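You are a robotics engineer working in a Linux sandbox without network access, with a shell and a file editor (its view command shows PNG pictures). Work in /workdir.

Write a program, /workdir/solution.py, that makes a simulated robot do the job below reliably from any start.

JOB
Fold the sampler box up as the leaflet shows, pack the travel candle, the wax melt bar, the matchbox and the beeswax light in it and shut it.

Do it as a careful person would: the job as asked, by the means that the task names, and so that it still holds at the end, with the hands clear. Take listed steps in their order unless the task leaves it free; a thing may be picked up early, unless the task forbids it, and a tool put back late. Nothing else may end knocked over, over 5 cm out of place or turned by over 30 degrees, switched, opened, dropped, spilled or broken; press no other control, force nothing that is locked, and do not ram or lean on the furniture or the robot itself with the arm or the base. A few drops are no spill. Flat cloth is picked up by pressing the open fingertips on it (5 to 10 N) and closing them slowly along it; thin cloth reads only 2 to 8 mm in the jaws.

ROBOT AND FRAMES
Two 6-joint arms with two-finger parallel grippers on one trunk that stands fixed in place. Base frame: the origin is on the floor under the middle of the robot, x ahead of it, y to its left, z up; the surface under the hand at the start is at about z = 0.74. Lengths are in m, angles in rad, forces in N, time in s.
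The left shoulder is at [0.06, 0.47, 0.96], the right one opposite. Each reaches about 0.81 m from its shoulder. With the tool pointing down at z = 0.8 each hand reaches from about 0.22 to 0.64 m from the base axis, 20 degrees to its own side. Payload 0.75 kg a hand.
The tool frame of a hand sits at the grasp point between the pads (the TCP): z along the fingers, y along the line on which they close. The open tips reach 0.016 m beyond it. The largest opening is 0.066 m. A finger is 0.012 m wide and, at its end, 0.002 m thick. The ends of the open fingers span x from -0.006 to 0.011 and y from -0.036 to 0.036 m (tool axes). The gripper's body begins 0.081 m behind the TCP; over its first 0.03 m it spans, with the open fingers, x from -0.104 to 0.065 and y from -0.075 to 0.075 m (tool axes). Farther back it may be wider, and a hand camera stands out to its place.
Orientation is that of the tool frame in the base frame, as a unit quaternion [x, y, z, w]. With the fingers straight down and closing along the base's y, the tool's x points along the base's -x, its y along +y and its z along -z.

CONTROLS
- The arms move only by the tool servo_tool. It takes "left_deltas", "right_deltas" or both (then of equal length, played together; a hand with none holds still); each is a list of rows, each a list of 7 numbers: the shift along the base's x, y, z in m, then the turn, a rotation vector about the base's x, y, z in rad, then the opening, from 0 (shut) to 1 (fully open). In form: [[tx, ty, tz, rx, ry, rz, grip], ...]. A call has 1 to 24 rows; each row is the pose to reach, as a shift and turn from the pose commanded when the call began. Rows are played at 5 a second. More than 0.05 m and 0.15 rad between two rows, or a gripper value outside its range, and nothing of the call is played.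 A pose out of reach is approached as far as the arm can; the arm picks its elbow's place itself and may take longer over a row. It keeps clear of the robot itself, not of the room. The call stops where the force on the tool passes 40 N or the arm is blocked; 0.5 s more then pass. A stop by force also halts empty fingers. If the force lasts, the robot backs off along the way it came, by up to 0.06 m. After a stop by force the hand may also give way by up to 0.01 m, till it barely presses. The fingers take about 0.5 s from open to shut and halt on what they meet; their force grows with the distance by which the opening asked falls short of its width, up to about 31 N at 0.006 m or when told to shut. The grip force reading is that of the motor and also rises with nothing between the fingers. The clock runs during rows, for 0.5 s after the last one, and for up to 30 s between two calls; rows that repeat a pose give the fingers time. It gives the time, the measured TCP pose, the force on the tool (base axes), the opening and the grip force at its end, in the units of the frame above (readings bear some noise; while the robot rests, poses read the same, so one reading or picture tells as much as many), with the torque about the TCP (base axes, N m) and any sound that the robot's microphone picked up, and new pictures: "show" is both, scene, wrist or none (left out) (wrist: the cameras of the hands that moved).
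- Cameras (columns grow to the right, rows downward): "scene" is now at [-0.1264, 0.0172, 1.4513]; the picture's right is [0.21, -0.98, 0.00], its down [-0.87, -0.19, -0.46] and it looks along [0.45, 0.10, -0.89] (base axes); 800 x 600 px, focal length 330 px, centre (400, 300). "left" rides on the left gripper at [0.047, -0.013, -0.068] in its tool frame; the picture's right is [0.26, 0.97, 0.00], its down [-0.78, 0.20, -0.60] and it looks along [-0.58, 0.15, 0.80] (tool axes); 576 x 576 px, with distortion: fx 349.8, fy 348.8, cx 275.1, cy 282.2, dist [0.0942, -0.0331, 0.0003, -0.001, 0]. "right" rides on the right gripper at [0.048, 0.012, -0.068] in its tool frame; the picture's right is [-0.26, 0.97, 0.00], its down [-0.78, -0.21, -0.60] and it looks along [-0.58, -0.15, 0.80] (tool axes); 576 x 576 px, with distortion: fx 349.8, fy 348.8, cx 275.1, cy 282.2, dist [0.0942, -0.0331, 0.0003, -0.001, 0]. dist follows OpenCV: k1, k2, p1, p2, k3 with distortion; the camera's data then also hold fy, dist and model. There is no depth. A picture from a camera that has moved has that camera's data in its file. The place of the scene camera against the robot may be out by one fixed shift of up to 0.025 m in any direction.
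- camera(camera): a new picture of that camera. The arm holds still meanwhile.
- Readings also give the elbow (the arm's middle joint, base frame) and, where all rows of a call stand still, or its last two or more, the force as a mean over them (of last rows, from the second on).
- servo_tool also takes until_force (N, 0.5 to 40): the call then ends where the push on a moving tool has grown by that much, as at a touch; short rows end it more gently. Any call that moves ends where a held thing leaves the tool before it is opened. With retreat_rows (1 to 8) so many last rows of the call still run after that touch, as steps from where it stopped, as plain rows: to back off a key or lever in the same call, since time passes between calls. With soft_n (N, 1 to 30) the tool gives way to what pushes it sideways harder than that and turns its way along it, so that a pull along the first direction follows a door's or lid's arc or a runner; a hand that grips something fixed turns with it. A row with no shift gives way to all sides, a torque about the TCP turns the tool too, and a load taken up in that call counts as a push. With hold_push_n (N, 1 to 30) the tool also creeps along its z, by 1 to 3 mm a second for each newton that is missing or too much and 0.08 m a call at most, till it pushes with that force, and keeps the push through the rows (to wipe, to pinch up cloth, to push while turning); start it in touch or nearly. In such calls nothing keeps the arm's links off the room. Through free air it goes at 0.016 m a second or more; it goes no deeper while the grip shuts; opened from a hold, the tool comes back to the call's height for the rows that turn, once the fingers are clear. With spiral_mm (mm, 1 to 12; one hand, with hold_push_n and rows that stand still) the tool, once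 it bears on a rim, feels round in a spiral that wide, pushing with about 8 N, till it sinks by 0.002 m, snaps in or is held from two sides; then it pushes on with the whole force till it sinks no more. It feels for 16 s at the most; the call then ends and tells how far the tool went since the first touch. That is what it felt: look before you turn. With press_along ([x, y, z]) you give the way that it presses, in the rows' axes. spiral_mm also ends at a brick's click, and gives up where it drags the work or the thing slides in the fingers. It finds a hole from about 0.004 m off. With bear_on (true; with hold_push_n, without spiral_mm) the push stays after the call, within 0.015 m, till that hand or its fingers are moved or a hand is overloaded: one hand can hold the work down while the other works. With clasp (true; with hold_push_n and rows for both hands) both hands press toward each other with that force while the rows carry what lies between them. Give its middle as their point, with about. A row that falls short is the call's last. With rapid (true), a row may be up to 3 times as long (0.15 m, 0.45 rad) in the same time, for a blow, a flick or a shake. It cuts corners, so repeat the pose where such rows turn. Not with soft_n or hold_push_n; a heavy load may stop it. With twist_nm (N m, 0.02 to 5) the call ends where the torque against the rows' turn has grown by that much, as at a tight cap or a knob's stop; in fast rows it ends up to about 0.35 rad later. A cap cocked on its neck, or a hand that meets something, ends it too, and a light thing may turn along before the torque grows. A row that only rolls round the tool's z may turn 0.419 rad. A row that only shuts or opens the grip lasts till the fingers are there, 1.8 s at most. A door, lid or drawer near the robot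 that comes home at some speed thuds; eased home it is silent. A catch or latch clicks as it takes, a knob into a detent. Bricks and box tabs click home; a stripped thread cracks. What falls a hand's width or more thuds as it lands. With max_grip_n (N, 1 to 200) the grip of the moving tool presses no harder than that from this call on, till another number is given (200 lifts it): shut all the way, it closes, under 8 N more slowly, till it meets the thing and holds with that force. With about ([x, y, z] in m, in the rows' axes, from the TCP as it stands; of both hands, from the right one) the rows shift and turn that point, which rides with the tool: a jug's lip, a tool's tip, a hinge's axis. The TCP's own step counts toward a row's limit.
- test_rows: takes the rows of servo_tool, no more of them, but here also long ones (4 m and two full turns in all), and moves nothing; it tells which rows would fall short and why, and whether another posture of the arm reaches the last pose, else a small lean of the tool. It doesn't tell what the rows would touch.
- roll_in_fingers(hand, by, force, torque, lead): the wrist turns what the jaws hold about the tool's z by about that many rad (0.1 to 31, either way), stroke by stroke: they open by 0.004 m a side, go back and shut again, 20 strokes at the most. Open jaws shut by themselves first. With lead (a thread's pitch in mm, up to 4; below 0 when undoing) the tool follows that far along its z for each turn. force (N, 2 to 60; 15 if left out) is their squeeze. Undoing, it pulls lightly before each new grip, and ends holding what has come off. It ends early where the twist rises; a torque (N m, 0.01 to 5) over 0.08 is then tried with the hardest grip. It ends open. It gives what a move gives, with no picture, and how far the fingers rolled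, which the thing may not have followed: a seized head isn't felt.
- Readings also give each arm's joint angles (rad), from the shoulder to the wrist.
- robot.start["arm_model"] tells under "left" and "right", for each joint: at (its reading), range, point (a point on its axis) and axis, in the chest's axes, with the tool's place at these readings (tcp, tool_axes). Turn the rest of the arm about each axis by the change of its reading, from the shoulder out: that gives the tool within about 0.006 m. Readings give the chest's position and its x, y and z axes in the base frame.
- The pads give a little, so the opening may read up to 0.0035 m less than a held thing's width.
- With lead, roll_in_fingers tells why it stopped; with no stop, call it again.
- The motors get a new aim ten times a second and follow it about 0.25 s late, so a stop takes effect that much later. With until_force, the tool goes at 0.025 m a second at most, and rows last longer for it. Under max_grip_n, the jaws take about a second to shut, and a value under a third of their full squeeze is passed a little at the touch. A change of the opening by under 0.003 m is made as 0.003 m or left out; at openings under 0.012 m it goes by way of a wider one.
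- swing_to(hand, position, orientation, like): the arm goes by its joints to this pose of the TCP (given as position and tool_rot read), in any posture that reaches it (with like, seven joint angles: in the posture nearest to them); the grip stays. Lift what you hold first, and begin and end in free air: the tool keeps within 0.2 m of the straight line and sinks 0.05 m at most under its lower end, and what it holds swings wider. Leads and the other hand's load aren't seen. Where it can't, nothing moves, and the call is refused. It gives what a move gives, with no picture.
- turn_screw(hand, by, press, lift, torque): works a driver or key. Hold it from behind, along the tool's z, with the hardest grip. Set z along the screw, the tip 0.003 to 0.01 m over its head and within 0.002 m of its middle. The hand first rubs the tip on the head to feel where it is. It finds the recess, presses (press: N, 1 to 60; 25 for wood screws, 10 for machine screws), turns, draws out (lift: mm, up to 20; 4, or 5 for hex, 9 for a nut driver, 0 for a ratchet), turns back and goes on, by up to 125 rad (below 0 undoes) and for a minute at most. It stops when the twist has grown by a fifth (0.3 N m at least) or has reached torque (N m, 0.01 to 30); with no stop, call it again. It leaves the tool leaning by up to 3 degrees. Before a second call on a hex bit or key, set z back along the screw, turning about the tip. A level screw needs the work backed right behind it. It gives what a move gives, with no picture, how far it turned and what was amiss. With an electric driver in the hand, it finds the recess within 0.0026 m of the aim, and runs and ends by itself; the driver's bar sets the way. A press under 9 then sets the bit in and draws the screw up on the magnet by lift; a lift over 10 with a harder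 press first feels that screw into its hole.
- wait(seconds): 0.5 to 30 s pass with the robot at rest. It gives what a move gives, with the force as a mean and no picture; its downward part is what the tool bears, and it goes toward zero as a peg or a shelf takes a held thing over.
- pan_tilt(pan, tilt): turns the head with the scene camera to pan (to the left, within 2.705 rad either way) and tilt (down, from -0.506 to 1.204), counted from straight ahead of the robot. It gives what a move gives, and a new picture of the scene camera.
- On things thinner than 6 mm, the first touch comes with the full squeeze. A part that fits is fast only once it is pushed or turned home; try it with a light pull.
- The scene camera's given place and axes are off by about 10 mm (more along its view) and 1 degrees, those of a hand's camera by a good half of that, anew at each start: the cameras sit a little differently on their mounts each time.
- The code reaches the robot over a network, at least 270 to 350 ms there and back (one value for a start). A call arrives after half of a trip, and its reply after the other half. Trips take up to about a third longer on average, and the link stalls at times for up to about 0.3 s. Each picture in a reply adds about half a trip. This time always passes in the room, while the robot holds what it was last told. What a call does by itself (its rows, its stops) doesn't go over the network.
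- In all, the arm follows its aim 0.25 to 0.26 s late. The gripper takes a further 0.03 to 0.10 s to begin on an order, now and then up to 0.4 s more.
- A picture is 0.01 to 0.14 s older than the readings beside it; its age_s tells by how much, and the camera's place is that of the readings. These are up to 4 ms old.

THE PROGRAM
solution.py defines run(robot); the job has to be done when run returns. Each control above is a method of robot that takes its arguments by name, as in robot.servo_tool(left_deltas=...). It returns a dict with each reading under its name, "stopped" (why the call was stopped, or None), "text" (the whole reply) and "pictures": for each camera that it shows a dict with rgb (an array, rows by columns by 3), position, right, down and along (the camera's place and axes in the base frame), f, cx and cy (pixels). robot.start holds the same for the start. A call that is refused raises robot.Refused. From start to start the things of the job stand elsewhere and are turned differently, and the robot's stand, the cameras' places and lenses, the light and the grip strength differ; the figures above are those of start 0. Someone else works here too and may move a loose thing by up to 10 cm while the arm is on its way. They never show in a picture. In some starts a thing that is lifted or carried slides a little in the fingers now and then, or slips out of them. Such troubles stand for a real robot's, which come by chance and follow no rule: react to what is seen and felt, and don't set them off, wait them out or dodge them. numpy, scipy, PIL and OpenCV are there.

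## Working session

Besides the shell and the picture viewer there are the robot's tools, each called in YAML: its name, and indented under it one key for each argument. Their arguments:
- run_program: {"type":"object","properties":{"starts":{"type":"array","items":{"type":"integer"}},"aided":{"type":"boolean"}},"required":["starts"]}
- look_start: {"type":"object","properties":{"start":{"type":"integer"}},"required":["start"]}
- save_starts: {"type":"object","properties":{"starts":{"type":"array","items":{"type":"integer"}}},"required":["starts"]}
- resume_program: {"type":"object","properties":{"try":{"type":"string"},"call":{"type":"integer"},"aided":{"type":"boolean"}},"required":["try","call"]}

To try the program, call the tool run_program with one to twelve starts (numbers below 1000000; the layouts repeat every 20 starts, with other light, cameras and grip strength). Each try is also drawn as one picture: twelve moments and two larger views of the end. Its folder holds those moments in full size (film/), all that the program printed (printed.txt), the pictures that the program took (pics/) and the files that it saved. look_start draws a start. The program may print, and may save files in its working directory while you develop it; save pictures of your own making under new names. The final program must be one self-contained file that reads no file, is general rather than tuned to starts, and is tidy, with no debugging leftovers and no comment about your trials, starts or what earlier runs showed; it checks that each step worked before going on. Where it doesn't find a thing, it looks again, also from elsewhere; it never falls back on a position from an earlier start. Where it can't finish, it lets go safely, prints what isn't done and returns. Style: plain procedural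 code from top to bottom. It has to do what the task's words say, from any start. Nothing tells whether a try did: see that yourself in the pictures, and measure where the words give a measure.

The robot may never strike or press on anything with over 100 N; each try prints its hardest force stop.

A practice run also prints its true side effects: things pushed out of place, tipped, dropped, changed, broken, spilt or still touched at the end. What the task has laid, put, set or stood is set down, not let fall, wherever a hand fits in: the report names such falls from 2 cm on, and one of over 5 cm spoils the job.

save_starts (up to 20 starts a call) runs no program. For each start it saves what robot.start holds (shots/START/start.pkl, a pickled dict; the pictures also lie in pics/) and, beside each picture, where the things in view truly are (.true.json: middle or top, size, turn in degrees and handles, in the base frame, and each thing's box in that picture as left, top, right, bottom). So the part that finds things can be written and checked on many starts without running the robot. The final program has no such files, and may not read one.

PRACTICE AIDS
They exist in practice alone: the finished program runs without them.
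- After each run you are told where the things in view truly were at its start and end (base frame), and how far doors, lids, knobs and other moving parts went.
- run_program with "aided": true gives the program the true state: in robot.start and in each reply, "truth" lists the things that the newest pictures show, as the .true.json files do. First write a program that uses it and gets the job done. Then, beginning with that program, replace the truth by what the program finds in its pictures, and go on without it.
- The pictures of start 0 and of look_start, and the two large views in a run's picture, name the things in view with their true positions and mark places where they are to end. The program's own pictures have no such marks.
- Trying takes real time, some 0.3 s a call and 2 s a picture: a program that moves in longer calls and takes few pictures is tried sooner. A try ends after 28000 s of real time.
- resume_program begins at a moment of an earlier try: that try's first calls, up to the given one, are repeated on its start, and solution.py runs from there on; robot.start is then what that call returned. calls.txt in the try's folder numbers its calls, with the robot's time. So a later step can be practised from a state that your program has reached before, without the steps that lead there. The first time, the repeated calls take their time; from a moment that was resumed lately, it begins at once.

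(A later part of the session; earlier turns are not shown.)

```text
truly, parts that move: sampler box lid flap turns from 90 (shut) to 0 (open) degrees: 0 at the start, 0 to 113.3 on the way, 64.7 at the end; sampler box right side turns from 90 (shut) to 0 (open) degrees: 0 at the start, 0 to 147.1 on the way, 89.1 at the end; sampler box lid turns from 90 (shut) to 0 (open) degrees: 0 at the start, -0.2 to 1.4 on the way, -0 at the end; sampler box right back ear turns from 90 (shut) to 0 (open) degrees: 0 at the start, -28.7 to 140 on the way, 79.5 at the end; sampler box left lid wing turns from 90 (shut) to 0 (open) degrees: 0 at the start, 0 to 154.6 on the way, 89.3 at the end; sampler box right front ear turns from 90 (shut) to 0 (open) degrees: -0 at the start, -28.7 to 146.2 on the way, 89.6 at the end; sampler box right lid wing turns from 90 (shut) to 0 (open) degrees: 0 at the start, 0 to 155.4 on the way, 90.1 at the end; sampler box back wall turns from 90 (shut) to 0 (open) degrees: -0 at the start, -1.1 to 0.8 on the way, 0 at the end
pack: the matchbox cannot be taken upright
pack: the matchbox cannot be taken upright
pack: the matchbox cannot be taken upright
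False

start 6: the program ran to its end; ended at 1661 s after 725 calls; force stops 0; side effects: none; picture: runs/112_start6/film.png
truly, at the start (base frame, m): sampler box middle [0.463, 0.017, 0.741], turned 162.0 degrees; travel candle middle [0.496, -0.408, 0.75], turned 86.0 degrees; sampler box inside top [0.463, 0.016, 0.743], turned 162.0 degrees; wax melt bar middle [0.342, -0.475, 0.749], turned -9.0 degrees; matchbox middle [0.558, -0.287, 0.748], turned -82.0 degrees; beeswax light middle [0.452, 0.345, 0.749], turned 66.0 degrees; sampler box right side middle [0.357, 0.051, 0.741], turned to 0.0 degrees (shut 90.0, open 0.0); sampler box right front ear middle [0.39, 0.153, 0.741], turned to -0.0 degrees (shut 90.0, open 0.0); sampler box right back ear middle [0.326, -0.05, 0.741], turned to 0.0 degrees (shut 90.0, open 0.0); sampler box front wall middle [0.495, 0.119, 0.741], turned to -0.0 degrees (shut 90.0, open 0.0); sampler box lid flap middle [0.371, -0.272, 0.741], turned to 0.0 degrees (shut 90.0, open 0.0); sampler box wall top middle [0.504, 0.145, 0.741], turned to -0.0 degrees (shut 90.0, open 0.0); sampler box back wall middle [0.431, -0.084, 0.741], turned to -0.0 degrees (shut 90.0, open 0.0); sampler box inner wall middle [0.512, 0.171, 0.741], turned to 0.0 degrees (shut 90.0, open 0.0); sampler box lid middle [0.401, -0.18, 0.741], turned to 0.0 degrees (shut 90.0, open 0.0); sampler box left lid wing middle [0.496, -0.214, 0.741], turned to 0.0 degrees (shut 90.0, open 0.0)
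truly, at the end (base frame, m): sampler box middle [0.36, 0.102, 0.741], turned -152.0 degrees; travel candle middle [0.337, 0.055, 0.753], turned 106.0 degrees; sampler box inside top [0.361, 0.101, 0.743], turned -152.0 degrees; wax melt bar middle [0.399, 0.085, 0.752], turned 31.0 degrees; matchbox middle [0.313, 0.106, 0.751], turned -151.0 degrees; beeswax light middle [0.385, 0.144, 0.752], turned 118.0 degrees; fan vane middle [0.462, 0.655, 0.764], turned 0.0 degrees; sampler box wall top middle [0.323, 0.171, 0.791], turned to 85.1 degrees (shut 90.0, open 0.0); sampler box front wall middle [0.321, 0.174, 0.766], turned to 89.4 degrees (shut 90.0, open 0.0); sampler box inner wall middle [0.325, 0.168, 0.767], turned to 94.1 degrees (shut 90.0, open 0.0); fan vane middle [0.462, 0.71, 0.764], turned 0.0 degrees; sampler box right front ear middle [0.272, 0.144, 0.767], turned to 89.6 degrees (shut 90.0, open 0.0); sampler box left side middle [0.437, 0.143, 0.766], turned to 89.0 degrees (shut 90.0, open 0.0); sampler box lid flap middle [0.388, 0.05, 0.933], turned to 64.7 degrees (shut 90.0, open 0.0); sampler box left lid wing middle [0.47, 0.074, 0.853], turned to 84.6 degrees (shut 90.0, open 0.0); fan vane middle [0.462, 0.765, 0.764], turned 0.0 degrees
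truly, parts that move: sampler box right side turns from 90 (shut) to 0 (open) degrees: 0 at the start, 0 to 147 on the way, 89 at the end; sampler box right front ear turns from 90 (shut) to 0 (open) degrees: -0 at the start, -28.3 to 148 on the way, 89.6 at the end; sampler box right back ear turns from 90 (shut) to 0 (open) degrees: 0 at the start, -28.3 to 139.6 on the way, 86.2 at the end; sampler box front wall turns from 90 (shut) to 0 (open) degrees: -0 at the start, -0.2 to 90.7 on the way, 89.4 at the end; sampler box lid flap turns from 90 (shut) to 0 (open) degrees: 0 at the start, 0 to 115.5 on the way, 64.7 at the end; sampler box wall top turns from 90 (shut) to 0 (open) degrees: -0 at the start, -0.3 to 98.5 on the way, 85.1 at the end; sampler box back wall turns from 90 (shut) to 0 (open) degrees: -0 at the start, -1.6 to 89 on the way, 50.3 at the end; sampler box inner wall turns from 90 (shut) to 0 (open) degrees: 0 at the start, -1.7 to 106.7 on the way, 94.1 at the end
lock front: the front wall has sprung open
shut lid: the lid stays ajar
shut lid: the box is not seen
shut lid: the left hand cannot reach [0.266 0.149 0.876]
False

start 8: the program ran to its end; ended at 1638 s after 740 calls; force stops 1, the hardest at 40 N; side effects: none; picture: runs/112_start8/film.png
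truly, at the start (base frame, m): sampler box middle [0.469, 0.042, 0.741], turned 155.0 degrees; travel candle middle [0.352, -0.399, 0.75], turned -108.0 degrees; sampler box inside top [0.468, 0.041, 0.743], turned 155.0 degrees; wax melt bar middle [0.468, -0.423, 0.749], turned 0.0 degrees; matchbox middle [0.589, -0.466, 0.748], turned -17.0 degrees; beeswax light middle [0.457, 0.294, 0.749], turned 61.0 degrees; sampler box right side middle [0.368, 0.089, 0.741], turned to 0.0 degrees (shut 90.0, open 0.0); sampler box right back ear middle [0.324, -0.007, 0.741], turned to 0.0 degrees (shut 90.0, open 0.0); sampler box right front ear middle [0.413, 0.186, 0.741], turned to -0.0 degrees (shut 90.0, open 0.0); sampler box lid flap middle [0.342, -0.234, 0.741], turned to 0.0 degrees (shut 90.0, open 0.0); sampler box back wall middle [0.425, -0.054, 0.741], turned to -0.0 degrees (shut 90.0, open 0.0); sampler box front wall middle [0.514, 0.139, 0.741], turned to -0.0 degrees (shut 90.0, open 0.0); sampler box wall top middle [0.525, 0.164, 0.741], turned to -0.0 degrees (shut 90.0, open 0.0); sampler box right lid wing middle [0.289, -0.107, 0.741], turned to 0.0 degrees (shut 90.0, open 0.0); sampler box left lid wing middle [0.473, -0.191, 0.741], turned to 0.0 degrees (shut 90.0, open 0.0); sampler box inner wall middle [0.537, 0.189, 0.741], turned to 0.0 degrees (shut 90.0, open 0.0)
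truly, at the end (base frame, m): sampler box middle [0.333, 0.118, 0.741], turned 172.0 degrees; travel candle middle [0.283, 0.095, 0.753], turned -132.0 degrees; sampler box inside top [0.333, 0.116, 0.743], turned 172.0 degrees; wax melt bar middle [0.358, 0.078, 0.752], turned -9.0 degrees; matchbox middle [0.297, 0.157, 0.751], turned -9.0 degrees; beeswax light middle [0.377, 0.14, 0.752], turned 77.0 degrees; fan vane middle [0.462, 0.555, 0.764], turned 0.0 degrees; fan vane middle [0.462, 0.61, 0.764], turned 0.0 degrees; sampler box wall top middle [0.345, 0.195, 0.791], turned to 89.1 degrees (shut 90.0, open 0.0); sampler box right front ear middle [0.288, 0.204, 0.766], turned to 89.6 degrees (shut 90.0, open 0.0); sampler box front wall middle [0.345, 0.199, 0.766], turned to 89.4 degrees (shut 90.0, open 0.0); sampler box inner wall middle [0.344, 0.192, 0.766], turned to 90.0 degrees (shut 90.0, open 0.0); fan vane middle [0.462, 0.665, 0.764], turned 0.0 degrees; sampler box lid flap middle [0.324, 0.058, 0.945], turned to -7.3 degrees (shut 90.0, open 0.0); fan vane middle [0.627, 0.555, 0.764], turned 0.0 degrees; sampler box right side middle [0.248, 0.13, 0.766], turned to 89.8 degrees (shut 90.0, open 0.0)
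truly, parts that move: sampler box right side turns from 90 (shut) to 0 (open) degrees: 0 at the start, 0 to 147 on the way, 89.8 at the end; sampler box right back ear turns from 90 (shut) to 0 (open) degrees: 0 at the start, -28.3 to 140.8 on the way, 88.7 at the end; sampler box right front ear turns from 90 (shut) to 0 (open) degrees: -0 at the start, -28.3 to 145.2 on the way, 89.6 at the end; sampler box lid flap turns from 90 (shut) to 0 (open) degrees: 0 at the start, -67.5 to 113 on the way, -7.3 at the end; sampler box back wall turns from 90 (shut) to 0 (open) degrees: -0 at the start, -1.4 to 90.5 on the way, 71.9 at the end; sampler box front wall turns from 90 (shut) to 0 (open) degrees: -0 at the start, -0.1 to 90.7 on the way, 89.4 at the end; sampler box wall top turns from 90 (shut) to 0 (open) degrees: -0 at the start, -0.3 to 98.5 on the way, 89.1 at the end; sampler box right lid wing turns from 90 (shut) to 0 (open) degrees: 0 at the start, 0 to 156.2 on the way, 89.3 at the end
lock front: the front wall has sprung open
shut lid: the move was stopped: stopped in row 5 (left hand): the force on the tool passed its limit at 40 N (the readings are from after the stop) (hand on the other arm); the commanded pose is now the measured one
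shut lid: the box has moved
shut lid: the wax melt bar is not seen
False
recover: the wax melt bar is not seen
recover: the wax melt bar is not seen
recover: the wax melt bar is not seen

start 10: the program ran to its end; ended at 1725 s after 751 calls; force stops 3, the hardest at 54 N; side effects: none; picture: runs/112_start10/film.png
truly, at the start (base frame, m): sampler box middle [0.458, 0.15, 0.741], turned 171.0 degrees; travel candle middle [0.429, -0.304, 0.75], turned -96.0 degrees; sampler box inside top [0.458, 0.148, 0.743], turned 171.0 degrees; wax melt bar middle [0.31, -0.316, 0.749], turned 105.0 degrees; matchbox middle [0.523, -0.308, 0.748], turned -11.0 degrees; beeswax light middle [0.629, 0.314, 0.749], turned 119.0 degrees; sampler box right side middle [0.348, 0.168, 0.741], turned to 0.0 degrees (shut 90.0, open 0.0); sampler box right back ear middle [0.332, 0.063, 0.741], turned to 0.0 degrees (shut 90.0, open 0.0); sampler box back wall middle [0.441, 0.045, 0.741], turned to -0.0 degrees (shut 90.0, open 0.0); sampler box right lid wing middle [0.325, -0.042, 0.741], turned to 0.0 degrees (shut 90.0, open 0.0); sampler box right front ear middle [0.365, 0.274, 0.741], turned to -0.0 degrees (shut 90.0, open 0.0); sampler box lid flap middle [0.41, -0.15, 0.741], turned to 0.0 degrees (shut 90.0, open 0.0); sampler box front wall middle [0.475, 0.255, 0.741], turned to -0.0 degrees (shut 90.0, open 0.0); sampler box lid middle [0.425, -0.055, 0.741], turned to 0.0 degrees (shut 90.0, open 0.0); sampler box wall top middle [0.479, 0.283, 0.741], turned to -0.0 degrees (shut 90.0, open 0.0); sampler box left side middle [0.568, 0.133, 0.741], turned to 0.0 degrees (shut 90.0, open 0.0)
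truly, at the end (base frame, m): sampler box middle [0.37, -0.024, 0.741], turned -166.0 degrees; fan vane middle [0.412, 0.705, 0.764], turned 0.0 degrees; fan vane middle [0.412, 0.76, 0.764], turned 0.0 degrees; sampler box back wall middle [0.391, -0.104, 0.766], turned to 87.5 degrees (shut 90.0, open 0.0); fan vane middle [0.577, 0.705, 0.764], turned 0.0 degrees; sampler box wall top middle [0.351, 0.052, 0.791], turned to 87.0 degrees (shut 90.0, open 0.0)
truly, parts that move: sampler box right side turns from 90 (shut) to 0 (open) degrees: 0 at the start, 0 to 145.5 on the way, 91.1 at the end; sampler box right back ear turns from 90 (shut) to 0 (open) degrees: 0 at the start, -25.5 to 142 on the way, 89.5 at the end; sampler box back wall turns from 90 (shut) to 0 (open) degrees: -0 at the start, -1.5 to 90.5 on the way, 87.5 at the end; sampler box right lid wing turns from 90 (shut) to 0 (open) degrees: 0 at the start, 0 to 159.9 on the way, 91.5 at the end; sampler box right front ear turns from 90 (shut) to 0 (open) degrees: -0 at the start, -25.6 to 137.6 on the way, 89.6 at the end; sampler box lid flap turns from 90 (shut) to 0 (open) degrees: 0 at the start, 0 to 110.3 on the way, 86.1 at the end; sampler box front wall turns from 90 (shut) to 0 (open) degrees: -0 at the start, -2.2 to 90.7 on the way, 89.4 at the end; sampler box lid turns from 90 (shut) to 0 (open) degrees: 0 at the start, -0.3 to 95 on the way, 93.7 at the end
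lock front: the box is not seen
shut lid: the move was stopped: stopped in row 15 (left hand): the force on the tool passed its limit at 54 N (the readings are from after the stop); the commanded pose is now the measured one
shut lid: the move was stopped: stopped in row 4 (left hand): the force on the tool passed its limit at 47 N (the readings are from after the stop); the commanded pose is now the measured one
shut lid: the move was stopped: stopped in row 2 (right hand): the force on the tool passed its limit at 42 N (the readings are from after the stop); the commanded pose is now the measured one
False
recover: the matchbox is not seen
recover: the matchbox is not seen
recover: the matchbox is not seen

start 11: the program ran to its end; ended at 1814 s after 757 calls; force stops 0; side effects: none; picture: runs/112_start11/film.png
truly, at the start (base frame, m): sampler box middle [0.419, 0.001, 0.741], turned -161.0 degrees; travel candle middle [0.519, -0.424, 0.75], turned 133.0 degrees; sampler box inside top [0.419, 0.0, 0.743], turned -161.0 degrees; wax melt bar middle [0.325, -0.365, 0.749], turned 30.0 degrees; matchbox middle [0.642, -0.386, 0.748], turned -138.0 degrees; beeswax light middle [0.319, 0.271, 0.749], turned 160.0 degrees; sampler box right side middle [0.314, -0.035, 0.741], turned to 0.0 degrees (shut 90.0, open 0.0); sampler box right front ear middle [0.279, 0.066, 0.741], turned to -0.0 degrees (shut 90.0, open 0.0); sampler box front wall middle [0.384, 0.102, 0.741], turned to -0.0 degrees (shut 90.0, open 0.0); sampler box right back ear middle [0.349, -0.135, 0.741], turned to 0.0 degrees (shut 90.0, open 0.0); sampler box wall top middle [0.375, 0.128, 0.741], turned to -0.0 degrees (shut 90.0, open 0.0); sampler box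 inner wall middle [0.366, 0.154, 0.741], turned to 0.0 degrees (shut 90.0, open 0.0); sampler box right lid wing middle [0.393, -0.231, 0.741], turned to 0.0 degrees (shut 90.0, open 0.0); sampler box back wall middle [0.454, -0.099, 0.741], turned to -0.0 degrees (shut 90.0, open 0.0); sampler box lid flap middle [0.518, -0.285, 0.741], turned to 0.0 degrees (shut 90.0, open 0.0); sampler box left side middle [0.524, 0.038, 0.741], turned to 0.0 degrees (shut 90.0, open 0.0)
truly, at the end (base frame, m): sampler box middle [0.321, 0.149, 0.741], turned -123.0 degrees; travel candle middle [0.324, 0.095, 0.753], turned -169.0 degrees; sampler box inside top [0.322, 0.148, 0.743], turned -123.0 degrees; wax melt bar middle [0.371, 0.155, 0.752], turned 57.0 degrees; matchbox middle [0.267, 0.131, 0.751], turned -123.0 degrees; beeswax light middle [0.32, 0.202, 0.752], turned -93.0 degrees; sampler box left lid wing middle [0.429, 0.178, 0.853], turned to 87.0 degrees (shut 90.0, open 0.0); fan vane middle [0.412, 0.655, 0.764], turned 0.0 degrees; sampler box left side middle [0.368, 0.222, 0.766], turned to 88.9 degrees (shut 90.0, open 0.0); sampler box lid flap middle [0.368, 0.118, 0.936], turned to 55.6 degrees (shut 90.0, open 0.0); sampler box wall top middle [0.255, 0.192, 0.791], turned to 84.5 degrees (shut 90.0, open 0.0); sampler box front wall middle [0.252, 0.194, 0.766], turned to 89.4 degrees (shut 90.0, open 0.0); sampler box inner wall middle [0.258, 0.19, 0.767], turned to 94.6 degrees (shut 90.0, open 0.0); fan vane middle [0.412, 0.71, 0.764], turned 0.0 degrees; sampler box lid middle [0.399, 0.098, 0.855], turned to 51.7 degrees (shut 90.0, open 0.0); sampler box left back ear middle [0.419, 0.156, 0.766], turned to 88.0 degrees (shut 90.0, open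 0.0)
truly, parts that move: sampler box right side turns from 90 (shut) to 0 (open) degrees: 0 at the start, 0 to 147.9 on the way, 89.1 at the end; sampler box right front ear turns from 90 (shut) to 0 (open) degrees: -0 at the start, -32 to 141.3 on the way, 89.6 at the end; sampler box front wall turns from 90 (shut) to 0 (open) degrees: -0 at the start, -0.6 to 90.6 on the way, 89.4 at the end; sampler box right back ear turns from 90 (shut) to 0 (open) degrees: 0 at the start, -32 to 140.3 on the way, 87.3 at the end; sampler box wall top turns from 90 (shut) to 0 (open) degrees: -0 at the start, -0.4 to 97.6 on the way, 84.5 at the end; sampler box inner wall turns from 90 (shut) to 0 (open) degrees: 0 at the start, -0.4 to 108.3 on the way, 94.6 at the end; sampler box right lid wing turns from 90 (shut) to 0 (open) degrees: 0 at the start, 0 to 161 on the way, 91.4 at the end; sampler box back wall turns from 90 (shut) to 0 (open) degrees: -0 at the start, -1.3 to 90.5 on the way, 61.1 at the end
lock front: the front wall has sprung open
shut lid: the lid stays ajar
shut lid: the box is not seen
shut lid: the box is not seen
False

start 13: the program ran to its end; ended at 1353 s after 593 calls; force stops 0; side effects: none; picture: runs/112_start13/film.png
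truly, at the start (base frame, m): sampler box middle [0.41, 0.082, 0.741], turned -174.0 degrees; travel candle middle [0.6, -0.377, 0.75], turned 5.0 degrees; sampler box inside top [0.411, 0.08, 0.743], turned -174.0 degrees; wax melt bar middle [0.374, -0.331, 0.749], turned 126.0 degrees; matchbox middle [0.548, -0.293, 0.748], turned -149.0 degrees; beeswax light middle [0.403, 0.361, 0.749], turned -131.0 degrees; sampler box right side middle [0.3, 0.071, 0.741], turned to -0.0 degrees (shut 90.0, open 0.0); sampler box right front ear middle [0.289, 0.178, 0.741], turned to -0.0 degrees (shut 90.0, open 0.0); sampler box right back ear middle [0.31, -0.034, 0.741], turned to 0.0 degrees (shut 90.0, open 0.0); sampler box front wall middle [0.4, 0.188, 0.741], turned to -0.0 degrees (shut 90.0, open 0.0); sampler box back wall middle [0.421, -0.024, 0.741], turned to -0.0 degrees (shut 90.0, open 0.0); sampler box wall top middle [0.397, 0.216, 0.741], turned to -0.0 degrees (shut 90.0, open 0.0); sampler box inner wall middle [0.395, 0.243, 0.741], turned to 0.0 degrees (shut 90.0, open 0.0); sampler box left side middle [0.521, 0.093, 0.741], turned to 0.0 degrees (shut 90.0, open 0.0); sampler box lid flap middle [0.44, -0.22, 0.741], turned to 0.0 degrees (shut 90.0, open 0.0); sampler box left front ear middle [0.51, 0.2, 0.741], turned to -0.0 degrees (shut 90.0, open 0.0)
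truly, at the end (base frame, m): sampler box middle [0.39, 0.012, 0.741], turned -180.0 degrees; travel candle middle [0.344, -0.014, 0.753], turned -8.0 degrees; sampler box inside top [0.39, 0.011, 0.743], turned -180.0 degrees; wax melt bar middle [0.421, -0.021, 0.752], turned -179.0 degrees; matchbox middle [0.346, 0.047, 0.751], turned 180.0 degrees; beeswax light middle [0.424, 0.044, 0.752], turned -87.0 degrees; fan vane middle [0.462, 0.655, 0.764], turned 0.0 degrees; fan vane middle [0.462, 0.71, 0.764], turned 0.0 degrees; sampler box lid middle [0.391, -0.089, 0.854], turned to 50.1 degrees (shut 90.0, open 0.0); sampler box lid flap middle [0.39, -0.06, 0.939], turned to 53.5 degrees (shut 90.0, open 0.0); sampler box right lid wing middle [0.31, -0.07, 0.854], turned to 93.2 degrees (shut 90.0, open 0.0); sampler box wall top middle [0.39, 0.091, 0.791], turned to 83.1 degrees (shut 90.0, open 0.0); sampler box right front ear middle [0.333, 0.091, 0.767], turned to 89.6 degrees (shut 90.0, open 0.0); fan vane middle [0.462, 0.765, 0.764], turned 0.0 degrees; sampler box front wall middle [0.39, 0.094, 0.766], turned to 89.5 degrees (shut 90.0, open 0.0); sampler box inner wall middle [0.39, 0.087, 0.767], turned to 96.0 degrees (shut 90.0, open 0.0)
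truly, parts that move: sampler box right side turns from 90 (shut) to 0 (open) degrees: -0 at the start, -0 to 145 on the way, 88.8 at the end; sampler box right front ear turns from 90 (shut) to 0 (open) degrees: -0 at the start, -24.1 to 144.7 on the way, 89.6 at the end; sampler box right back ear turns from 90 (shut) to 0 (open) degrees: 0 at the start, -24.1 to 139.3 on the way, 86.1 at the end; sampler box front wall turns from 90 (shut) to 0 (open) degrees: -0 at the start, -1 to 90.4 on the way, 89.5 at the end; sampler box back wall turns from 90 (shut) to 0 (open) degrees: -0 at the start, -1.4 to 90.5 on the way, 48.9 at the end; sampler box wall top turns from 90 (shut) to 0 (open) degrees: -0 at the start, -0.3 to 97 on the way, 83.1 at the end; sampler box inner wall turns from 90 (shut) to 0 (open) degrees: 0 at the start, -0.1 to 110.5 on the way, 96 at the end; sampler box left side turns from 90 (shut) to 0 (open) degrees: 0 at the start, 0 to 147.7 on the way, 88.9 at the end
True

start 14: the program ran to its end; ended at 1418 s after 652 calls; force stops 0; side effects: none; picture: runs/112_start14/film.png
truly, at the start (base frame, m): sampler box middle [0.428, -0.007, 0.741], turned -17.0 degrees; travel candle middle [0.369, -0.447, 0.75], turned 72.0 degrees; sampler box inside top [0.428, -0.005, 0.743], turned -17.0 degrees; wax melt bar middle [0.52, -0.425, 0.749], turned 72.0 degrees; matchbox middle [0.331, -0.356, 0.748], turned 74.0 degrees; beeswax light middle [0.45, 0.383, 0.749], turned 65.0 degrees; sampler box left side middle [0.321, 0.025, 0.741], turned to 0.0 degrees (shut 90.0, open 0.0); sampler box left front ear middle [0.291, -0.078, 0.741], turned to -0.0 degrees (shut 90.0, open 0.0); sampler box left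 back ear middle [0.352, 0.126, 0.741], turned to 0.0 degrees (shut 90.0, open 0.0); sampler box front wall middle [0.397, -0.108, 0.741], turned to -0.0 degrees (shut 90.0, open 0.0); sampler box back wall middle [0.458, 0.095, 0.741], turned to -0.0 degrees (shut 90.0, open 0.0); sampler box wall top middle [0.389, -0.135, 0.741], turned to -0.0 degrees (shut 90.0, open 0.0); sampler box inner wall middle [0.382, -0.161, 0.741], turned to 0.0 degrees (shut 90.0, open 0.0); sampler box right side middle [0.534, -0.038, 0.741], turned to 0.0 degrees (shut 90.0, open 0.0); sampler box right front ear middle [0.503, -0.141, 0.741], turned to -0.0 degrees (shut 90.0, open 0.0); sampler box left lid wing middle [0.391, 0.224, 0.741], turned to 0.0 degrees (shut 90.0, open 0.0)
truly, at the end (base frame, m): sampler box middle [0.395, -0.016, 0.741], turned 1.0 degrees; travel candle middle [0.352, -0.035, 0.753], turned 72.0 degrees; sampler box inside top [0.395, -0.014, 0.743], turned 1.0 degrees; wax melt bar middle [0.427, -0.041, 0.752], turned 1.0 degrees; matchbox middle [0.355, 0.026, 0.751], turned -1.0 degrees; beeswax light middle [0.434, 0.017, 0.752], turned 90.0 degrees; fan vane middle [0.412, 0.655, 0.764], turned 0.0 degrees; fan vane middle [0.412, 0.71, 0.764], turned 0.0 degrees; fan vane middle [0.577, 0.655, 0.764], turned 0.0 degrees; fan vane middle [0.412, 0.765, 0.764], turned 0.0 degrees; sampler box wall top middle [0.395, -0.095, 0.791], turned to 83.1 degrees (shut 90.0, open 0.0); sampler box front wall middle [0.395, -0.098, 0.766], turned to 89.5 degrees (shut 90.0, open 0.0); sampler box inner wall middle [0.395, -0.091, 0.767], turned to 96.0 degrees (shut 90.0, open 0.0); fan vane middle [0.577, 0.71, 0.764], turned 0.0 degrees; sampler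 box lid flap middle [0.395, -0.087, 0.764], turned to 86.7 degrees (shut 90.0, open 0.0); sampler box left back ear middle [0.335, 0.062, 0.766], turned to 89.5 degrees (shut 90.0, open 0.0)
truly, parts that move: sampler box left side turns from 90 (shut) to 0 (open) degrees: 0 at the start, 0 to 146.8 on the way, 89.5 at the end; sampler box left front ear turns from 90 (shut) to 0 (open) degrees: -0 at the start, -27.9 to 146.6 on the way, 89.6 at the end; sampler box left back ear turns from 90 (shut) to 0 (open) degrees: 0 at the start, -27.9 to 139.8 on the way, 89.5 at the end; sampler box front wall turns from 90 (shut) to 0 (open) degrees: -0 at the start, -0.2 to 90.6 on the way, 89.5 at the end; sampler box back wall turns from 90 (shut) to 0 (open) degrees: -0 at the start, -1.7 to 90.5 on the way, 89.1 at the end; sampler box wall top turns from 90 (shut) to 0 (open) degrees: -0 at the start, -0.3 to 98.5 on the way, 83.1 at the end; sampler box inner wall turns from 90 (shut) to 0 (open) degrees: 0 at the start, 0 to 109.2 on the way, 96 at the end; sampler box right side turns from 90 (shut) to 0 (open) degrees: 0 at the start, 0 to 151.7 on the way, 88.9 at the end
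True

start 15: the program ran to its end; ended at 1544 s after 692 calls; force stops 1, the hardest at 40 N; side effects: travel candle was dropped, not set down; travel candle was let fall 7 cm into its place; picture: runs/112_start15/film.png
truly, at the start (base frame, m): sampler box middle [0.408, 0.037, 0.741], turned 152.0 degrees; travel candle middle [0.416, -0.317, 0.75], turned -103.0 degrees; sampler box inside top [0.407, 0.035, 0.743], turned 152.0 degrees; wax melt bar middle [0.55, -0.437, 0.749], turned 115.0 degrees; matchbox middle [0.443, -0.412, 0.748], turned 134.0 degrees; beeswax light middle [0.338, 0.329, 0.749], turned 41.0 degrees; sampler box right back ear middle [0.26, -0.005, 0.741], turned to 0.0 degrees (shut 90.0, open 0.0); sampler box right side middle [0.31, 0.089, 0.741], turned to 0.0 degrees (shut 90.0, open 0.0); sampler box back wall middle [0.358, -0.057, 0.741], turned to -0.0 degrees (shut 90.0, open 0.0); sampler box left lid wing middle [0.398, -0.196, 0.741], turned to 0.0 degrees (shut 90.0, open 0.0); sampler box lid flap middle [0.266, -0.232, 0.741], turned to 0.0 degrees (shut 90.0, open 0.0); sampler box lid middle [0.311, -0.146, 0.741], turned to 0.0 degrees (shut 90.0, open 0.0); sampler box right lid wing middle [0.22, -0.102, 0.741], turned to 0.0 degrees (shut 90.0, open 0.0); sampler box right front ear middle [0.36, 0.184, 0.741], turned to -0.0 degrees (shut 90.0, open 0.0); sampler box front wall middle [0.458, 0.131, 0.741], turned to -0.0 degrees (shut 90.0, open 0.0); sampler box left back ear middle [0.456, -0.109, 0.741], turned to 0.0 degrees (shut 90.0, open 0.0)
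truly, at the end (base frame, m): sampler box middle [0.372, 0.043, 0.741], turned -174.0 degrees; travel candle middle [0.355, -0.397, 0.75], turned 128.0 degrees; sampler box inside top [0.372, 0.041, 0.743], turned -174.0 degrees; wax melt bar middle [0.406, 0.009, 0.752], turned 5.0 degrees; matchbox middle [0.329, 0.07, 0.751], turned -174.0 degrees; beeswax light middle [0.411, 0.077, 0.752], turned 95.0 degrees; fan vane middle [0.362, 0.655, 0.764], turned 0.0 degrees; fan vane middle [0.362, 0.71, 0.764], turned 0.0 degrees; fan vane middle [0.527, 0.655, 0.764], turned 0.0 degrees; sampler box lid flap middle [0.383, -0.068, 0.941], turned to 64.3 degrees (shut 90.0, open 0.0); sampler box wall top middle [0.363, 0.121, 0.791], turned to 85.7 degrees (shut 90.0, open 0.0); sampler box lid middle [0.384, -0.078, 0.855], turned to 35.8 degrees (shut 90.0, open 0.0); sampler box front wall middle [0.363, 0.124, 0.766], turned to 89.4 degrees (shut 90.0, open 0.0); sampler box right lid wing middle [0.301, -0.068, 0.86], turned to 89.1 degrees (shut 90.0, open 0.0); fan vane middle [0.362, 0.765, 0.764], turned 0.0 degrees; sampler box inner wall middle [0.364, 0.117, 0.767], turned to 93.4 degrees (shut 90.0, open 0.0)
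truly, parts that move: sampler box right back ear turns from 90 (shut) to 0 (open) degrees: 0 at the start, -23.4 to 144.1 on the way, 86 at the end; sampler box right side turns from 90 (shut) to 0 (open) degrees: 0 at the start, 0 to 144.7 on the way, 89 at the end; sampler box back wall turns from 90 (shut) to 0 (open) degrees: -0 at the start, -1.3 to 90.5 on the way, 48.7 at the end; sampler box left lid wing turns from 90 (shut) to 0 (open) degrees: 0 at the start, 0 to 151 on the way, 87.1 at the end; sampler box lid flap turns from 90 (shut) to 0 (open) degrees: 0 at the start, 0 to 112.6 on the way, 64.3 at the end; sampler box lid turns from 90 (shut) to 0 (open) degrees: 0 at the start, -0.3 to 65.2 on the way, 35.8 at the end; sampler box right lid wing turns from 90 (shut) to 0 (open) degrees: 0 at the start, 0 to 154.1 on the way, 89.1 at the end; sampler box right front ear turns from 90 (shut) to 0 (open) degrees: -0 at the start, -23.5 to 149.9 on the way, 89.6 at the end
pack: the move was stopped: stopped in row 11 (right hand): the held thing left the tool; the commanded pose is now the measured one
shut lid: the box is not seen
shut lid: the move was stopped: stopped in row 2 (left hand): the force on the tool passed its limit at 40 N (the readings are from after the stop); the commanded pose is now the measured one
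shut lid: the box is not seen
False
```

```bash
cd /workdir; tail -12 /tmp/mon.log; grep Mem /tmp/mon.log | awk '{print $3}' | sort -n | tail -1
```

```text
 03:46:39 up 16:06,  0 users,  load average: 0.65, 0.88, 0.82
USER       PID %CPU %MEM    VSZ   RSS TTY      STAT START   TIME COMMAND
root         1  0.2  0.4  72316 18204 ?        S<Ll Dec25   2:37 /process_api --firecracker-init --addr 0.0.0.0:2024 --max-ws-buffer-size 32768 --bloc
03:48:40
Mem:            3984         499        3283          13         456        3485
 03:48:40 up 16:08,  0 users,  load average: 0.36, 0.70, 0.76
USER       PID %CPU %MEM    VSZ   RSS TTY      STAT START   TIME COMMAND
1462
```

```bash
cd /workdir; for s in 13 14 3 6; do echo "--- $s"; sed -n '/== shut_lid/,$p' runs/112_start$s/trace.txt | cut -c1-230 | head -24; done
```

```text
--- 13
#511 == shut_lid t=1154 real=1507
#524 look r 0.94 r=(-0 0 -0) d=(-3 5 2) back=0/-0 lid=0/0 T:front=89 fear-=90 box=(388 0 0 179) 
#537 look r 0.89 r=(0 0 0) d=(5 6 0) flap=64/62  
#551 look r 0.95 r=(0 -0 1) d=(1 -4 -0) back=17 lid=13/14 T:top=83 inner=96 
#572 look l 0.90 r=(-1 -1 0) d=(-3 -1 6) lid=64/64 flap=62/61 T:back=90 box=(398 1 0 179) 
#591 look l 0.92 r=(-0 0 -0) d=(6 -5 0) lid=85/50 T:back=49 flap=54 bear+=86 box=(390 12 0 -180)  !back=94/49 !flap=90/54
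#591 == step_aside t=1345 real=1767
#593  
#593 saved z
--- 14
#574 == shut_lid t=1227 real=1658
#590 look l 0.93 r=(0 0 0) d=(-2 -4 2) back=0/-0 lid=0/0 T: box=(394 -5 0 -1) 
#600 look l 0.97 r=(-0 0 -0) d=(1 -6 2) flap=64/64 T:bear+=86 
#613 look l 0.94 r=(0 -0 -0) d=(1 1 -1) back=17 lid=15/16 T:top=83 inner=96 flap=61 
#633 look r 0.87 r=(-0 -0 -1) d=(-1 2 3) lid=67/66 flap=58/61 T:back=90 box=(393 -8 0 0) 
#650 look r 0.87 r=(0 -1 -0) d=(1 7 -5) lid=88/93 T:flap=87 bear+=90 bear-=90 box=(395 -16 0 1) 
#650 == step_aside t=1409 real=1883
#652  
#652 saved z
--- 3
#609 == shut_lid t=1350 real=1765
#625 look r 0.90 r=(-0 0 -0) d=(-4 5 1) back=0/0 lid=0/-0 T: box=(390 3 0 -180) 
#637 look r 0.94 r=(0 0 0) d=(-1 2 2) flap=61/62  
#653 look r 0.93 r=(-0 -0 0) d=(3 -1 -2) back=19 lid=14/14 T:top=83 inner=96 flap=59 
#674 look l 0.88 r=(-0 -1 1) d=(-2 1 4) lid=66/66 flap=58/59 T: box=(390 8 0 180) 
#694 look l 0.78 r=(0 -1 0) d=(8 -14 -9) lid=56/65 T:back=83 bear+=89 bear-=89 box=(382 23 0 -180)  !back=93/83 !flap=87/58
#694 shut lid: the lid stays ajar
#698 find_box 0.22 (386 25 -180) T:lid=50
#698 find_box 0.21 (386 25 -180) 
#698 find_box 0.31 (380 65 -169) 
#698 find_box 0.67 (386 21 -179) 
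#698 find_box 0.30 (384 14 -182) 
#698 find_box 0.33 (378 24 -177) 
#698 find_box 0.39 (384 24 -179) 
#698 find_box 0.67 (386 21 -179) 
#700 find_box 0.67 (386 21 -179) 
#703 look r 0.94 r=(0 -0 0) d=(3 -0 0) back=51/49 lid=48/50 T:bear+=86 bear-=87  !flap=87/58
#723 look l 0.48 FAILED r=(0 0 2) d=(-0 19 4) lid=59/64 flap=23/74 T:back=53 wing+=88 wing-=91 box=(371 118 0 -159)  !back=90/53
#723 find_box 0.21 (472 8 -165) 
#723 look l 0.44 FAILED r=(0 -1 -3) d=(3 17 2) lid=58/64 flap=43/74   !back=90/53
#725 look l 0.63 r=(0 -0 1) d=(3 17 2) lid=82/63 flap=112/54 T:back=56 box=(368 120 0 -158)  !back=89/56
#736 look l 0.55 FAILED r=(0 -0 0) d=(2 5 -0)  T:back=20 lid=49 flap=101 bear+=81 box=(395 175 0 -171)  !back=89/20 !lid=69/49 !flap=112/101 !bear+=90/81
#736 find_box 0.35 (431 8 -183) 
#736 look l 0.35 FAILED r=(0 -0 2) d=(1 -6 -1)    !back=90/20 !lid=69/49 !flap=112/101 !bear+=90/81
--- 6
#598 == shut_lid t=1331 real=1828
#613 look r 0.89 r=(-0 0 -1) d=(-2 4 2) back=0/0 lid=0/-0 T:front=89 fear+=90 box=(392 3 0 179) 
#626 look r 0.99 r=(0 0 -0) d=(-0 5 -0) flap=67/66 T: box=(393 3 1 180) tilt=1 
#639 look r 0.92 r=(-0 -0 0) d=(-2 -3 -0) back=17/17 lid=15/14 T:top=84 inner=95 flap=64 
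#657 look l 0.91 r=(-1 -1 -1) d=(-1 2 -0) lid=67/72 flap=65/64 T:back=85 wing+=93 wing-=88 box=(407 11 0 -178) 
#676 look l 0.70 r=(-0 -0 -0) d=(6 -7 2) lid=69/61 T:back=82 flap=57 bear+=89 box=(398 21 0 -177)  !back=91/82 !flap=91/57
#676 shut lid: the lid stays ajar
#680 find_box 0.25 (398 24 184) T:lid=50
#680 find_box 0.22 (398 22 183) 
#680 find_box 0.34 (395 47 197) 
#680 find_box 0.69 (398 21 184) 
#680 find_box 0.30 (398 22 184) 
#680 find_box 0.36 (393 21 184) 
#680 find_box 0.43 (398 21 184) 
#680 find_box 0.69 (398 21 184) 
#682 find_box 0.69 (399 21 184) 
#685 look r 0.96 r=(0 -0 -0) d=(1 1 3) back=49/47 lid=47/50 T:bear+=86  !flap=91/57
#705 look l 0.49 FAILED r=(0 0 -3) d=(15 1 -0) lid=51/58 flap=34/60 T:back=69 bear+=98 wing+=91 bear-=100 wing-=85 box=(377 90 0 -152)  !back=89/69 !bear+=90/98 !bear-=89/100
#705 find_box 0.10 (482 -13 200) 
#705 look l 0.55 FAILED r=(0 0 -1) d=(-0 16 -3) lid=70/58 flap=109/60   !back=90/69 !bear+=90/98 !bear-=90/100
#707 look l 0.50 FAILED r=(0 0 -3) d=(3 6 -4) lid=55/58 flap=21/53 T:bear+=89 bear-=92 box=(366 99 0 -149)  !back=90/68
#707 find_box 0.32 (478 5 203) 
#707 look l 0.41 FAILED r=(1 -0 -5) d=(-5 5 -5) lid=63/58 flap=84/53   !back=89/68
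#709 look l 0.48 FAILED r=(0 0 -3) d=(-0 13 -2) lid=65/58 flap=90/62   !back=89/70
```

```bash
cd /workdir; for s in 2 8 10 11 15; do echo "--- $s"; sed -n '/== shut_lid/,$p' runs/112_start$s/trace.txt | cut -c1-230 | head -17; done
```

```text
--- 2
#678 == shut_lid t=1542 real=1978
#692 look r 0.87 r=(-0 0 -0) d=(-2 3 1) back=0/0 lid=0/-0 T:front=89 fear+=90 box=(388 3 0 -180) 
#703 look r 0.91 r=(0 0 -1) d=(-3 5 0) flap=70/69 T:bear-=85 
#717 look r 0.91 r=(-0 -0 1) d=(1 -3 -0) back=19/19 lid=12/12 T:top=86 inner=93 
#736 look l 0.89 r=(0 -0 -0) d=(-2 -7 -5) lid=63/61 flap=65/68 T:back=90 box=(390 14 0 -179) 
#756 look l 0.31 FAILED r=(-0 -0 -0) d=(3 -9 1) lid=89/58[15] T:back=70 flap=83 bear+=88 box=(341 103 0 168)  !back=90/70 !flap=90/83
#756 find_box 0.34 (378 96 -194) 
#756 look l 0.58 FAILED r=(-0 0 0) d=(18 -3 -2) lid=88/58   !back=89/70 !flap=90/83
#758 look l 0.26 FAILED r=(-0 0 -1) d=(-10 -12 0) lid=92/58[7] T:bear-=88  !flap=90/83
#758 find_box 0.46 (481 69 -195) 
#758 look l 0.31 FAILED r=(0 -0 -2) d=(1 8 3) lid=87/58   !flap=90/83
#760 look l 0.41 FAILED r=(-0 0 -0) d=(-9 -7 -0) lid=88/58[14]   !flap=90/83
#760 find_box 0.38 (448 78 -173) 
#760 look l 0.32 FAILED r=(-0 0 -1) d=(2 -9 2) lid=88/58   !flap=90/83
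#760 shut lid: the box is not seen
#764 find_box 0.27 (343 106 -194) 
#764 find_box 0.28 (343 106 -193) 
--- 8
#592 == shut_lid t=1319 real=1835
#597 look r 0.88 r=(-0 0 -1) d=(-2 5 2) back=0/0 lid=0/-0 T:front=89 fear+=90 box=(394 5 0 180) 
#607 look r 0.97 r=(-0 1 -0) d=(-5 4 -2) flap=64/64 T: box=(395 7 3 -180) tilt=2 
#620 look r 0.91 r=(0 -1 0) d=(1 -2 1) back=18/18 lid=13/13 T:top=86 inner=93 flap=62 box=(392 8 0 -180) 
#639 look l 0.83 r=(0 -0 -1) d=(-2 -1 -2) lid=66/64 flap=55/62 T:back=90 box=(392 15 0 -178) 
#645 STOP stopped in row 5 (left hand): the force on the tool passed its limit a
#645 shut lid: the move was stopped: stopped in row 5 (left hand): the force on the tool passed its limit at 40 N (the readings are from after the stop) (hand on the other arm); the commanded pose is now the measured one
#649 find_box 0.26 (393 23 187) T:lid=40
#649 find_box 0.26 (394 24 181) 
#649 find_box 0.43 (390 30 192) 
#649 find_box 0.39 (389 0 168) 
#649 find_box 0.29 (388 23 188) 
#649 find_box 0.33 (382 15 191) 
#649 find_box 0.42 (393 11 187) 
#649 find_box 0.43 (390 30 192) 
#651 find_box 0.43 (390 30 192) 
#654 look r 0.76 r=(0 -0 1) d=(21 3 0) back=47/50 lid=36/40 T:bear+=86  !flap=55/62
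--- 10
#597 == shut_lid t=1383 real=1848
#602 look r 0.86 r=(-0 -0 -0) d=(-4 4 1) back=0/0 lid=0/-0 T:top=76 inner=103 box=(394 8 0 -180)  !top=84/76 !inner=96/103
#612 look r 0.96 r=(-0 0 -0) d=(1 2 2) flap=64/63   !top=84/76 !inner=96/103
#628 look r 0.89 r=(0 -0 1) d=(4 -5 -3) back=22/24 lid=1/0   !top=84/76 !inner=96/103
#646 look l 0.90 r=(-2 -1 0) d=(-2 -1 4) lid=64/63 flap=61/63 T:back=90 box=(391 12 0 179)  !top=84/76 !inner=96/103
#651 F l 31 (3 28 13) tuck_flap:1759
#660 look l 0.55 FAILED r=(0 -0 -1) d=(11 13 1)  T:lid=73 flap=79 bear+=90 bear-=90 box=(382 11 0 -179)  !top=84/76 !inner=96/103 !lid=68/73 !flap=61/79
#660 find_box 0.26 (357 4 186) 
#661 STOP stopped in row 15 (left hand): the force on the tool passed its limit 
#661 shut lid: the move was stopped: stopped in row 15 (left hand): the force on the tool passed its limit at 54 N (the readings are from after the stop); the commanded pose is now the measured one
#665 find_box 0.35 (371 4 184) T:top=88 inner=91 back=87 flap=89 box=(372 4 0 -175)
#665 find_box 0.31 (371 9 177) 
#665 find_box 0.41 (371 19 168) 
#665 find_box 0.64 (370 15 181) 
#665 find_box 0.65 (370 5 185) 
#665 find_box 0.78 (370 2 186) 
#665 find_box 0.93 (371 1 185) 
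--- 11
#618 == shut_lid t=1396 real=1882
#623 look r 0.93 r=(-1 0 -0) d=(-3 3 -0) back=0/0 lid=0/-0 T:front=89 fear+=90 box=(386 12 0 -179) 
#633 look r 0.92 r=(0 0 -0) d=(2 6 1) flap=66/64 T:bear-=86 
#648 look r 0.93 r=(-0 -0 1) d=(-1 -6 -1) back=19/18 lid=13/13 T:top=85 inner=95 box=(389 14 0 -180) 
#666 look l 0.90 r=(-0 -0 1) d=(-1 -0 6) lid=65/64 flap=61/64  
#685 look l 0.69 r=(0 1 0) d=(13 -13 -5) lid=67/64 T:back=83 flap=60 bear+=89 bear-=89 box=(380 29 0 -179)  !back=90/83 !flap=89/60
#685 shut lid: the lid stays ajar
#689 find_box 0.24 (385 21 -180) T:lid=50
#689 find_box 0.22 (385 21 -180) 
#689 find_box 0.32 (382 57 -167) 
#689 find_box 0.69 (386 21 -180) 
#689 find_box 0.31 (383 14 -184) 
#689 find_box 0.33 (384 -15 -172) 
#689 find_box 0.41 (385 24 -182) 
#689 find_box 0.69 (386 21 -180) 
#691 find_box 0.69 (386 21 -180) 
#694 look r 0.93 r=(-0 0 0) d=(2 -1 1) back=50/49 lid=48/50 T:bear+=86  !flap=89/60
--- 15
#573 == shut_lid t=1257 real=1692
#578 look r 0.95 r=(-0 0 -0) d=(-2 1 0) back=0/0 lid=0/-0  
#590 look r 0.97 r=(-0 0 0) d=(-0 6 -0) flap=64/64  
#603 look r 0.77 r=(1 -0 0) d=(1 -3 -1) back=23/24 lid=2/0  
#625 look l 0.90 r=(0 -0 1) d=(-1 -2 -1) lid=64/62 flap=57/64 T:back=90 box=(391 7 0 180) 
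#627 F l 31 (-12 28 8) tuck_flap:1759
#638 look l 0.45 FAILED r=(-0 0 -0) d=(-4 6 1)  T:lid=59 flap=95 bear+=90 bear-=90  !lid=69/59 !flap=57/95
#638 find_box 0.40 (402 4 173) 
#638 look l 0.34 FAILED r=(0 0 2) d=(14 9 -2)    !lid=68/59 !flap=57/95
#638 shut lid: the box is not seen
#642 find_box 0.36 (376 27 190) T:lid=34 flap=65 box=(374 23 0 -175)
#642 find_box 0.36 (372 44 189) 
#642 find_box 0.60 (373 26 188) 
#642 find_box 0.50 (382 -22 189) 
#642 find_box 0.40 (368 -72 166) 
#642 find_box 0.42 (368 21 189) 
#642 find_box 0.51 (376 16 189) 
```

```bash
cd /workdir; for d in runs/*; do t=$(cat $d/printed.txt $d/trace.txt 2>/dev/null | grep -c 'lid=[6-9][0-9]'); [ "$t" -gt 0 ] && echo -n "$(basename $d):$t "; done; echo; cat runs/099*/trace.txt | cut -c1-200 | tail -30
```

```text
079_start2:5 083_start2:1 085_start2:2 097_start18:4 097_start4:10 097_start7:3 098_start7:11 099_start7:10 112_start10:3 112_start11:11 112_start13:2 112_start14:2 112_start15:4 112_start2:7 112_start3:4 112_start6:6 112_start8:4 cat: 'runs/099*/trace.txt': No such file or directory
```

```bash
cd /workdir; ls runs/112_start13/fit* | tail -4; ls runs/112_start3/fit* | sed -n '/06[5-9]/p'; ls runs/112_start14/fit* | tail -4; ls runs/112_start11/fit* | sed -n '/06[6-8]/p'; cat dev/mont.py
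```

```text
runs/112_start13/fit0554l.jpg
runs/112_start13/fit0572l.jpg
runs/112_start13/fit0583l.jpg
runs/112_start13/fit0591l.jpg
runs/112_start3/fit0066l.jpg
runs/112_start3/fit0653r.jpg
runs/112_start3/fit0656l.jpg
runs/112_start3/fit0674l.jpg
runs/112_start3/fit0686l.jpg
runs/112_start3/fit0694l.jpg
runs/112_start14/fit0616r.jpg
runs/112_start14/fit0633r.jpg
runs/112_start14/fit0642r.jpg
runs/112_start14/fit0650r.jpg
runs/112_start11/fit0666l.jpg
runs/112_start11/fit0677l.jpg
runs/112_start11/fit0685l.jpg
import sys,glob,cv2,numpy as np
# usage: mont.py rundir(or 'last') cols scale names...
d=sys.argv[1]
if d=='last': d=sorted(glob.glob('/workdir/runs/*'))[-1]
elif not d.startswith('/'): d=glob.glob('/workdir/runs/'+d+'*')[0]
cols=int(sys.argv[2]); sc=float(sys.argv[3]); names=sys.argv[4:]
fs=[]
for n in names:
    if n.startswith('last'):
        fs+=sorted(glob.glob(d+'/pics/*.png'))[-int(n[4:]):]
    else: fs+=sorted(glob.glob(d+'/pics/'+n+'*.png')) or sorted(glob.glob(d+'/'+n+'*.png')) or sorted(glob.glob(d+'/'+n+'*.jpg'))
ims=[]
for f in fs:
    im=cv2.imread(f)
    if im.shape[:2]==(600,800): im=im[100:484,208:592]
    im=cv2.resize(im,(576,576),interpolation=cv2.INTER_CUBIC)
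    im=(255*(im/255.)**0.75).astype(np.uint8)
    im=cv2.resize(im,None,fx=sc,fy=sc,interpolation=cv2.INTER_AREA if sc<1 else cv2.INTER_CUBIC)
    cv2.putText(im,f.split('/')[-1][:-4],(4,16),0,0.55,(0,255,255),2); ims.append(im)
while len(ims)%cols: ims.append(ims[0]*0)
cv2.imwrite('/workdir/pics/m.png',np.vstack([np.hstack(ims[r:r+cols]) for r in range(0,len(ims),cols)]))
```

```bash
cd /workdir; for r in 079_start2 083_start2 085_start2 099_start7; do echo "-- $r"; grep -h 'lid=[5-9][0-9]\|flap=[0-9]\{3\}' runs/$r/printed.txt | cut -c1-170 | tail -12; done; python - <<'E'
import cv2,numpy as np
rows=[]
for s,names in ((14,('0633r','0642r','0650r')),(13,('0572l','0583l','0591l')),(3,('0674l','0686l','0694l'))):
    rows.append(np.hstack([cv2.resize(cv2.imread(f'/workdir/runs/112_start{s}/fit{n}.jpg'),(440,440),interpolation=cv2.INTER_AREA) for n in names]))
cv2.imwrite('/workdir/pics/m.png',np.vstack(rows))
E
```

```text
-- 079_start2
#693 shut r tip=(1.4 -11.0 110.7) miss=(0.2 -0.7 1.5) F=(4 7 1) w=0.0  TRUE lid=54 box=(388 11 0) 178
#694 shut r tip=(0.7 -18.6 92.4) miss=(-0.3 -2.3 1.9) F=(6 6 2) w=0.0  TRUE lid=65 box=(388 11 0) 178
#695 shut r tip=(1.0 -22.1 77.9) miss=(0.2 -3.3 2.7) F=(4 5 4) w=0.0  TRUE lid=74 box=(388 11 0) 178
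#696 shut r tip=(0.6 -23.4 64.7) miss=(-0.0 -3.2 2.7) F=(4 5 3) w=0.0  TRUE lid=81 box=(388 11 0) 178
#698 press r tip=(3.8 -17.0 45.8) miss=(0.2 -3.9 8.1) F=(-2 -3 9) w=0.0  TRUE lid=92 box=(387 8 0) 179
   released TRUE back=86 lid=77 box=(387 7 0) 179
-- 083_start2
#643 look l 0.90 r=(0 1 1) d=(-6 2 2) lid=96/7 flap=54  
-- 085_start2
#639 look l 0.39 FAILED r=(0 0 -2) d=(-0 -10 7) lid=56/8 flap=94/64[14]  
#639 look l 0.34 FAILED r=(0 0 -0) d=(5 10 -1) lid=61/8 flap=114/64[19]  
#641 look l 0.43 FAILED r=(0 0 -1) d=(2 -17 5) lid=50/8 flap=111/64  
#641 look l 0.40 FAILED r=(0 0 -1) d=(5 -4 -5) lid=59/8 flap=116/64  
#643 look l 0.44 FAILED r=(0 1 -1) d=(3 -19 4) lid=55/8 flap=87/64[19]  
#643 look l 0.33 FAILED r=(0 -0 -0) d=(5 -3 -3) lid=61/8 flap=74/64[6]  
-- 099_start7
#605 look l 0.84 r=(-0 -0 0) d=(4 -20 3) lid=62/60 flap=57/58 T:back=90 bear+=90 bear-=90 wing-=91 box=(377 11 0 -180)  !bear+=81/90
#612 tuck_flap l tip=(4 -58 115) miss=(-1 1 -1) F=(4 -6 1) w=33 T:back=89 lid=62 flap=62
#614 tuck_flap l tip=(6 -62 100) miss=(1 3 0) F=(-4 6 -0) w=33 T:lid=68 flap=64
#627 tuck_flap l tip=(6 -51 89) miss=(-2 -3 -3) F=(-2 -5 3) w=34 T:lid=70 flap=112 box=(376 14 0 -180)
#629 tuck_flap l tip=(6 -47 86) miss=(-2 -2 -2) F=(4 -9 2) w=34 T:flap=122
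#631 tuck_flap l tip=(7 -46 81) miss=(-1 -0 -0) F=(-6 3 0) w=34 T:lid=72 flap=127
#633 tuck_flap l tip=(8 -48 71) miss=(-0 -1 -0) F=(-1 -0 2) w=34 T:lid=76
#637 press_lid l tip=(7 -55 68) miss=(2 2 -0) F=(4 -6 2) w=44 T:lid=77 flap=101
#643 press_lid l tip=(8 -70 54) miss=(3 2 -2) F=(-1 2 4) w=66 T:lid=85 flap=94
#645 press_lid l tip=(8 -71 40) miss=(2 3 -2) F=(-0 1 4) w=66 T:lid=92 flap=89
#654 look l 0.82 r=(0 0 -0) d=(4 -7 3) lid=92/92 T:back=87  !bear+=81/89
```

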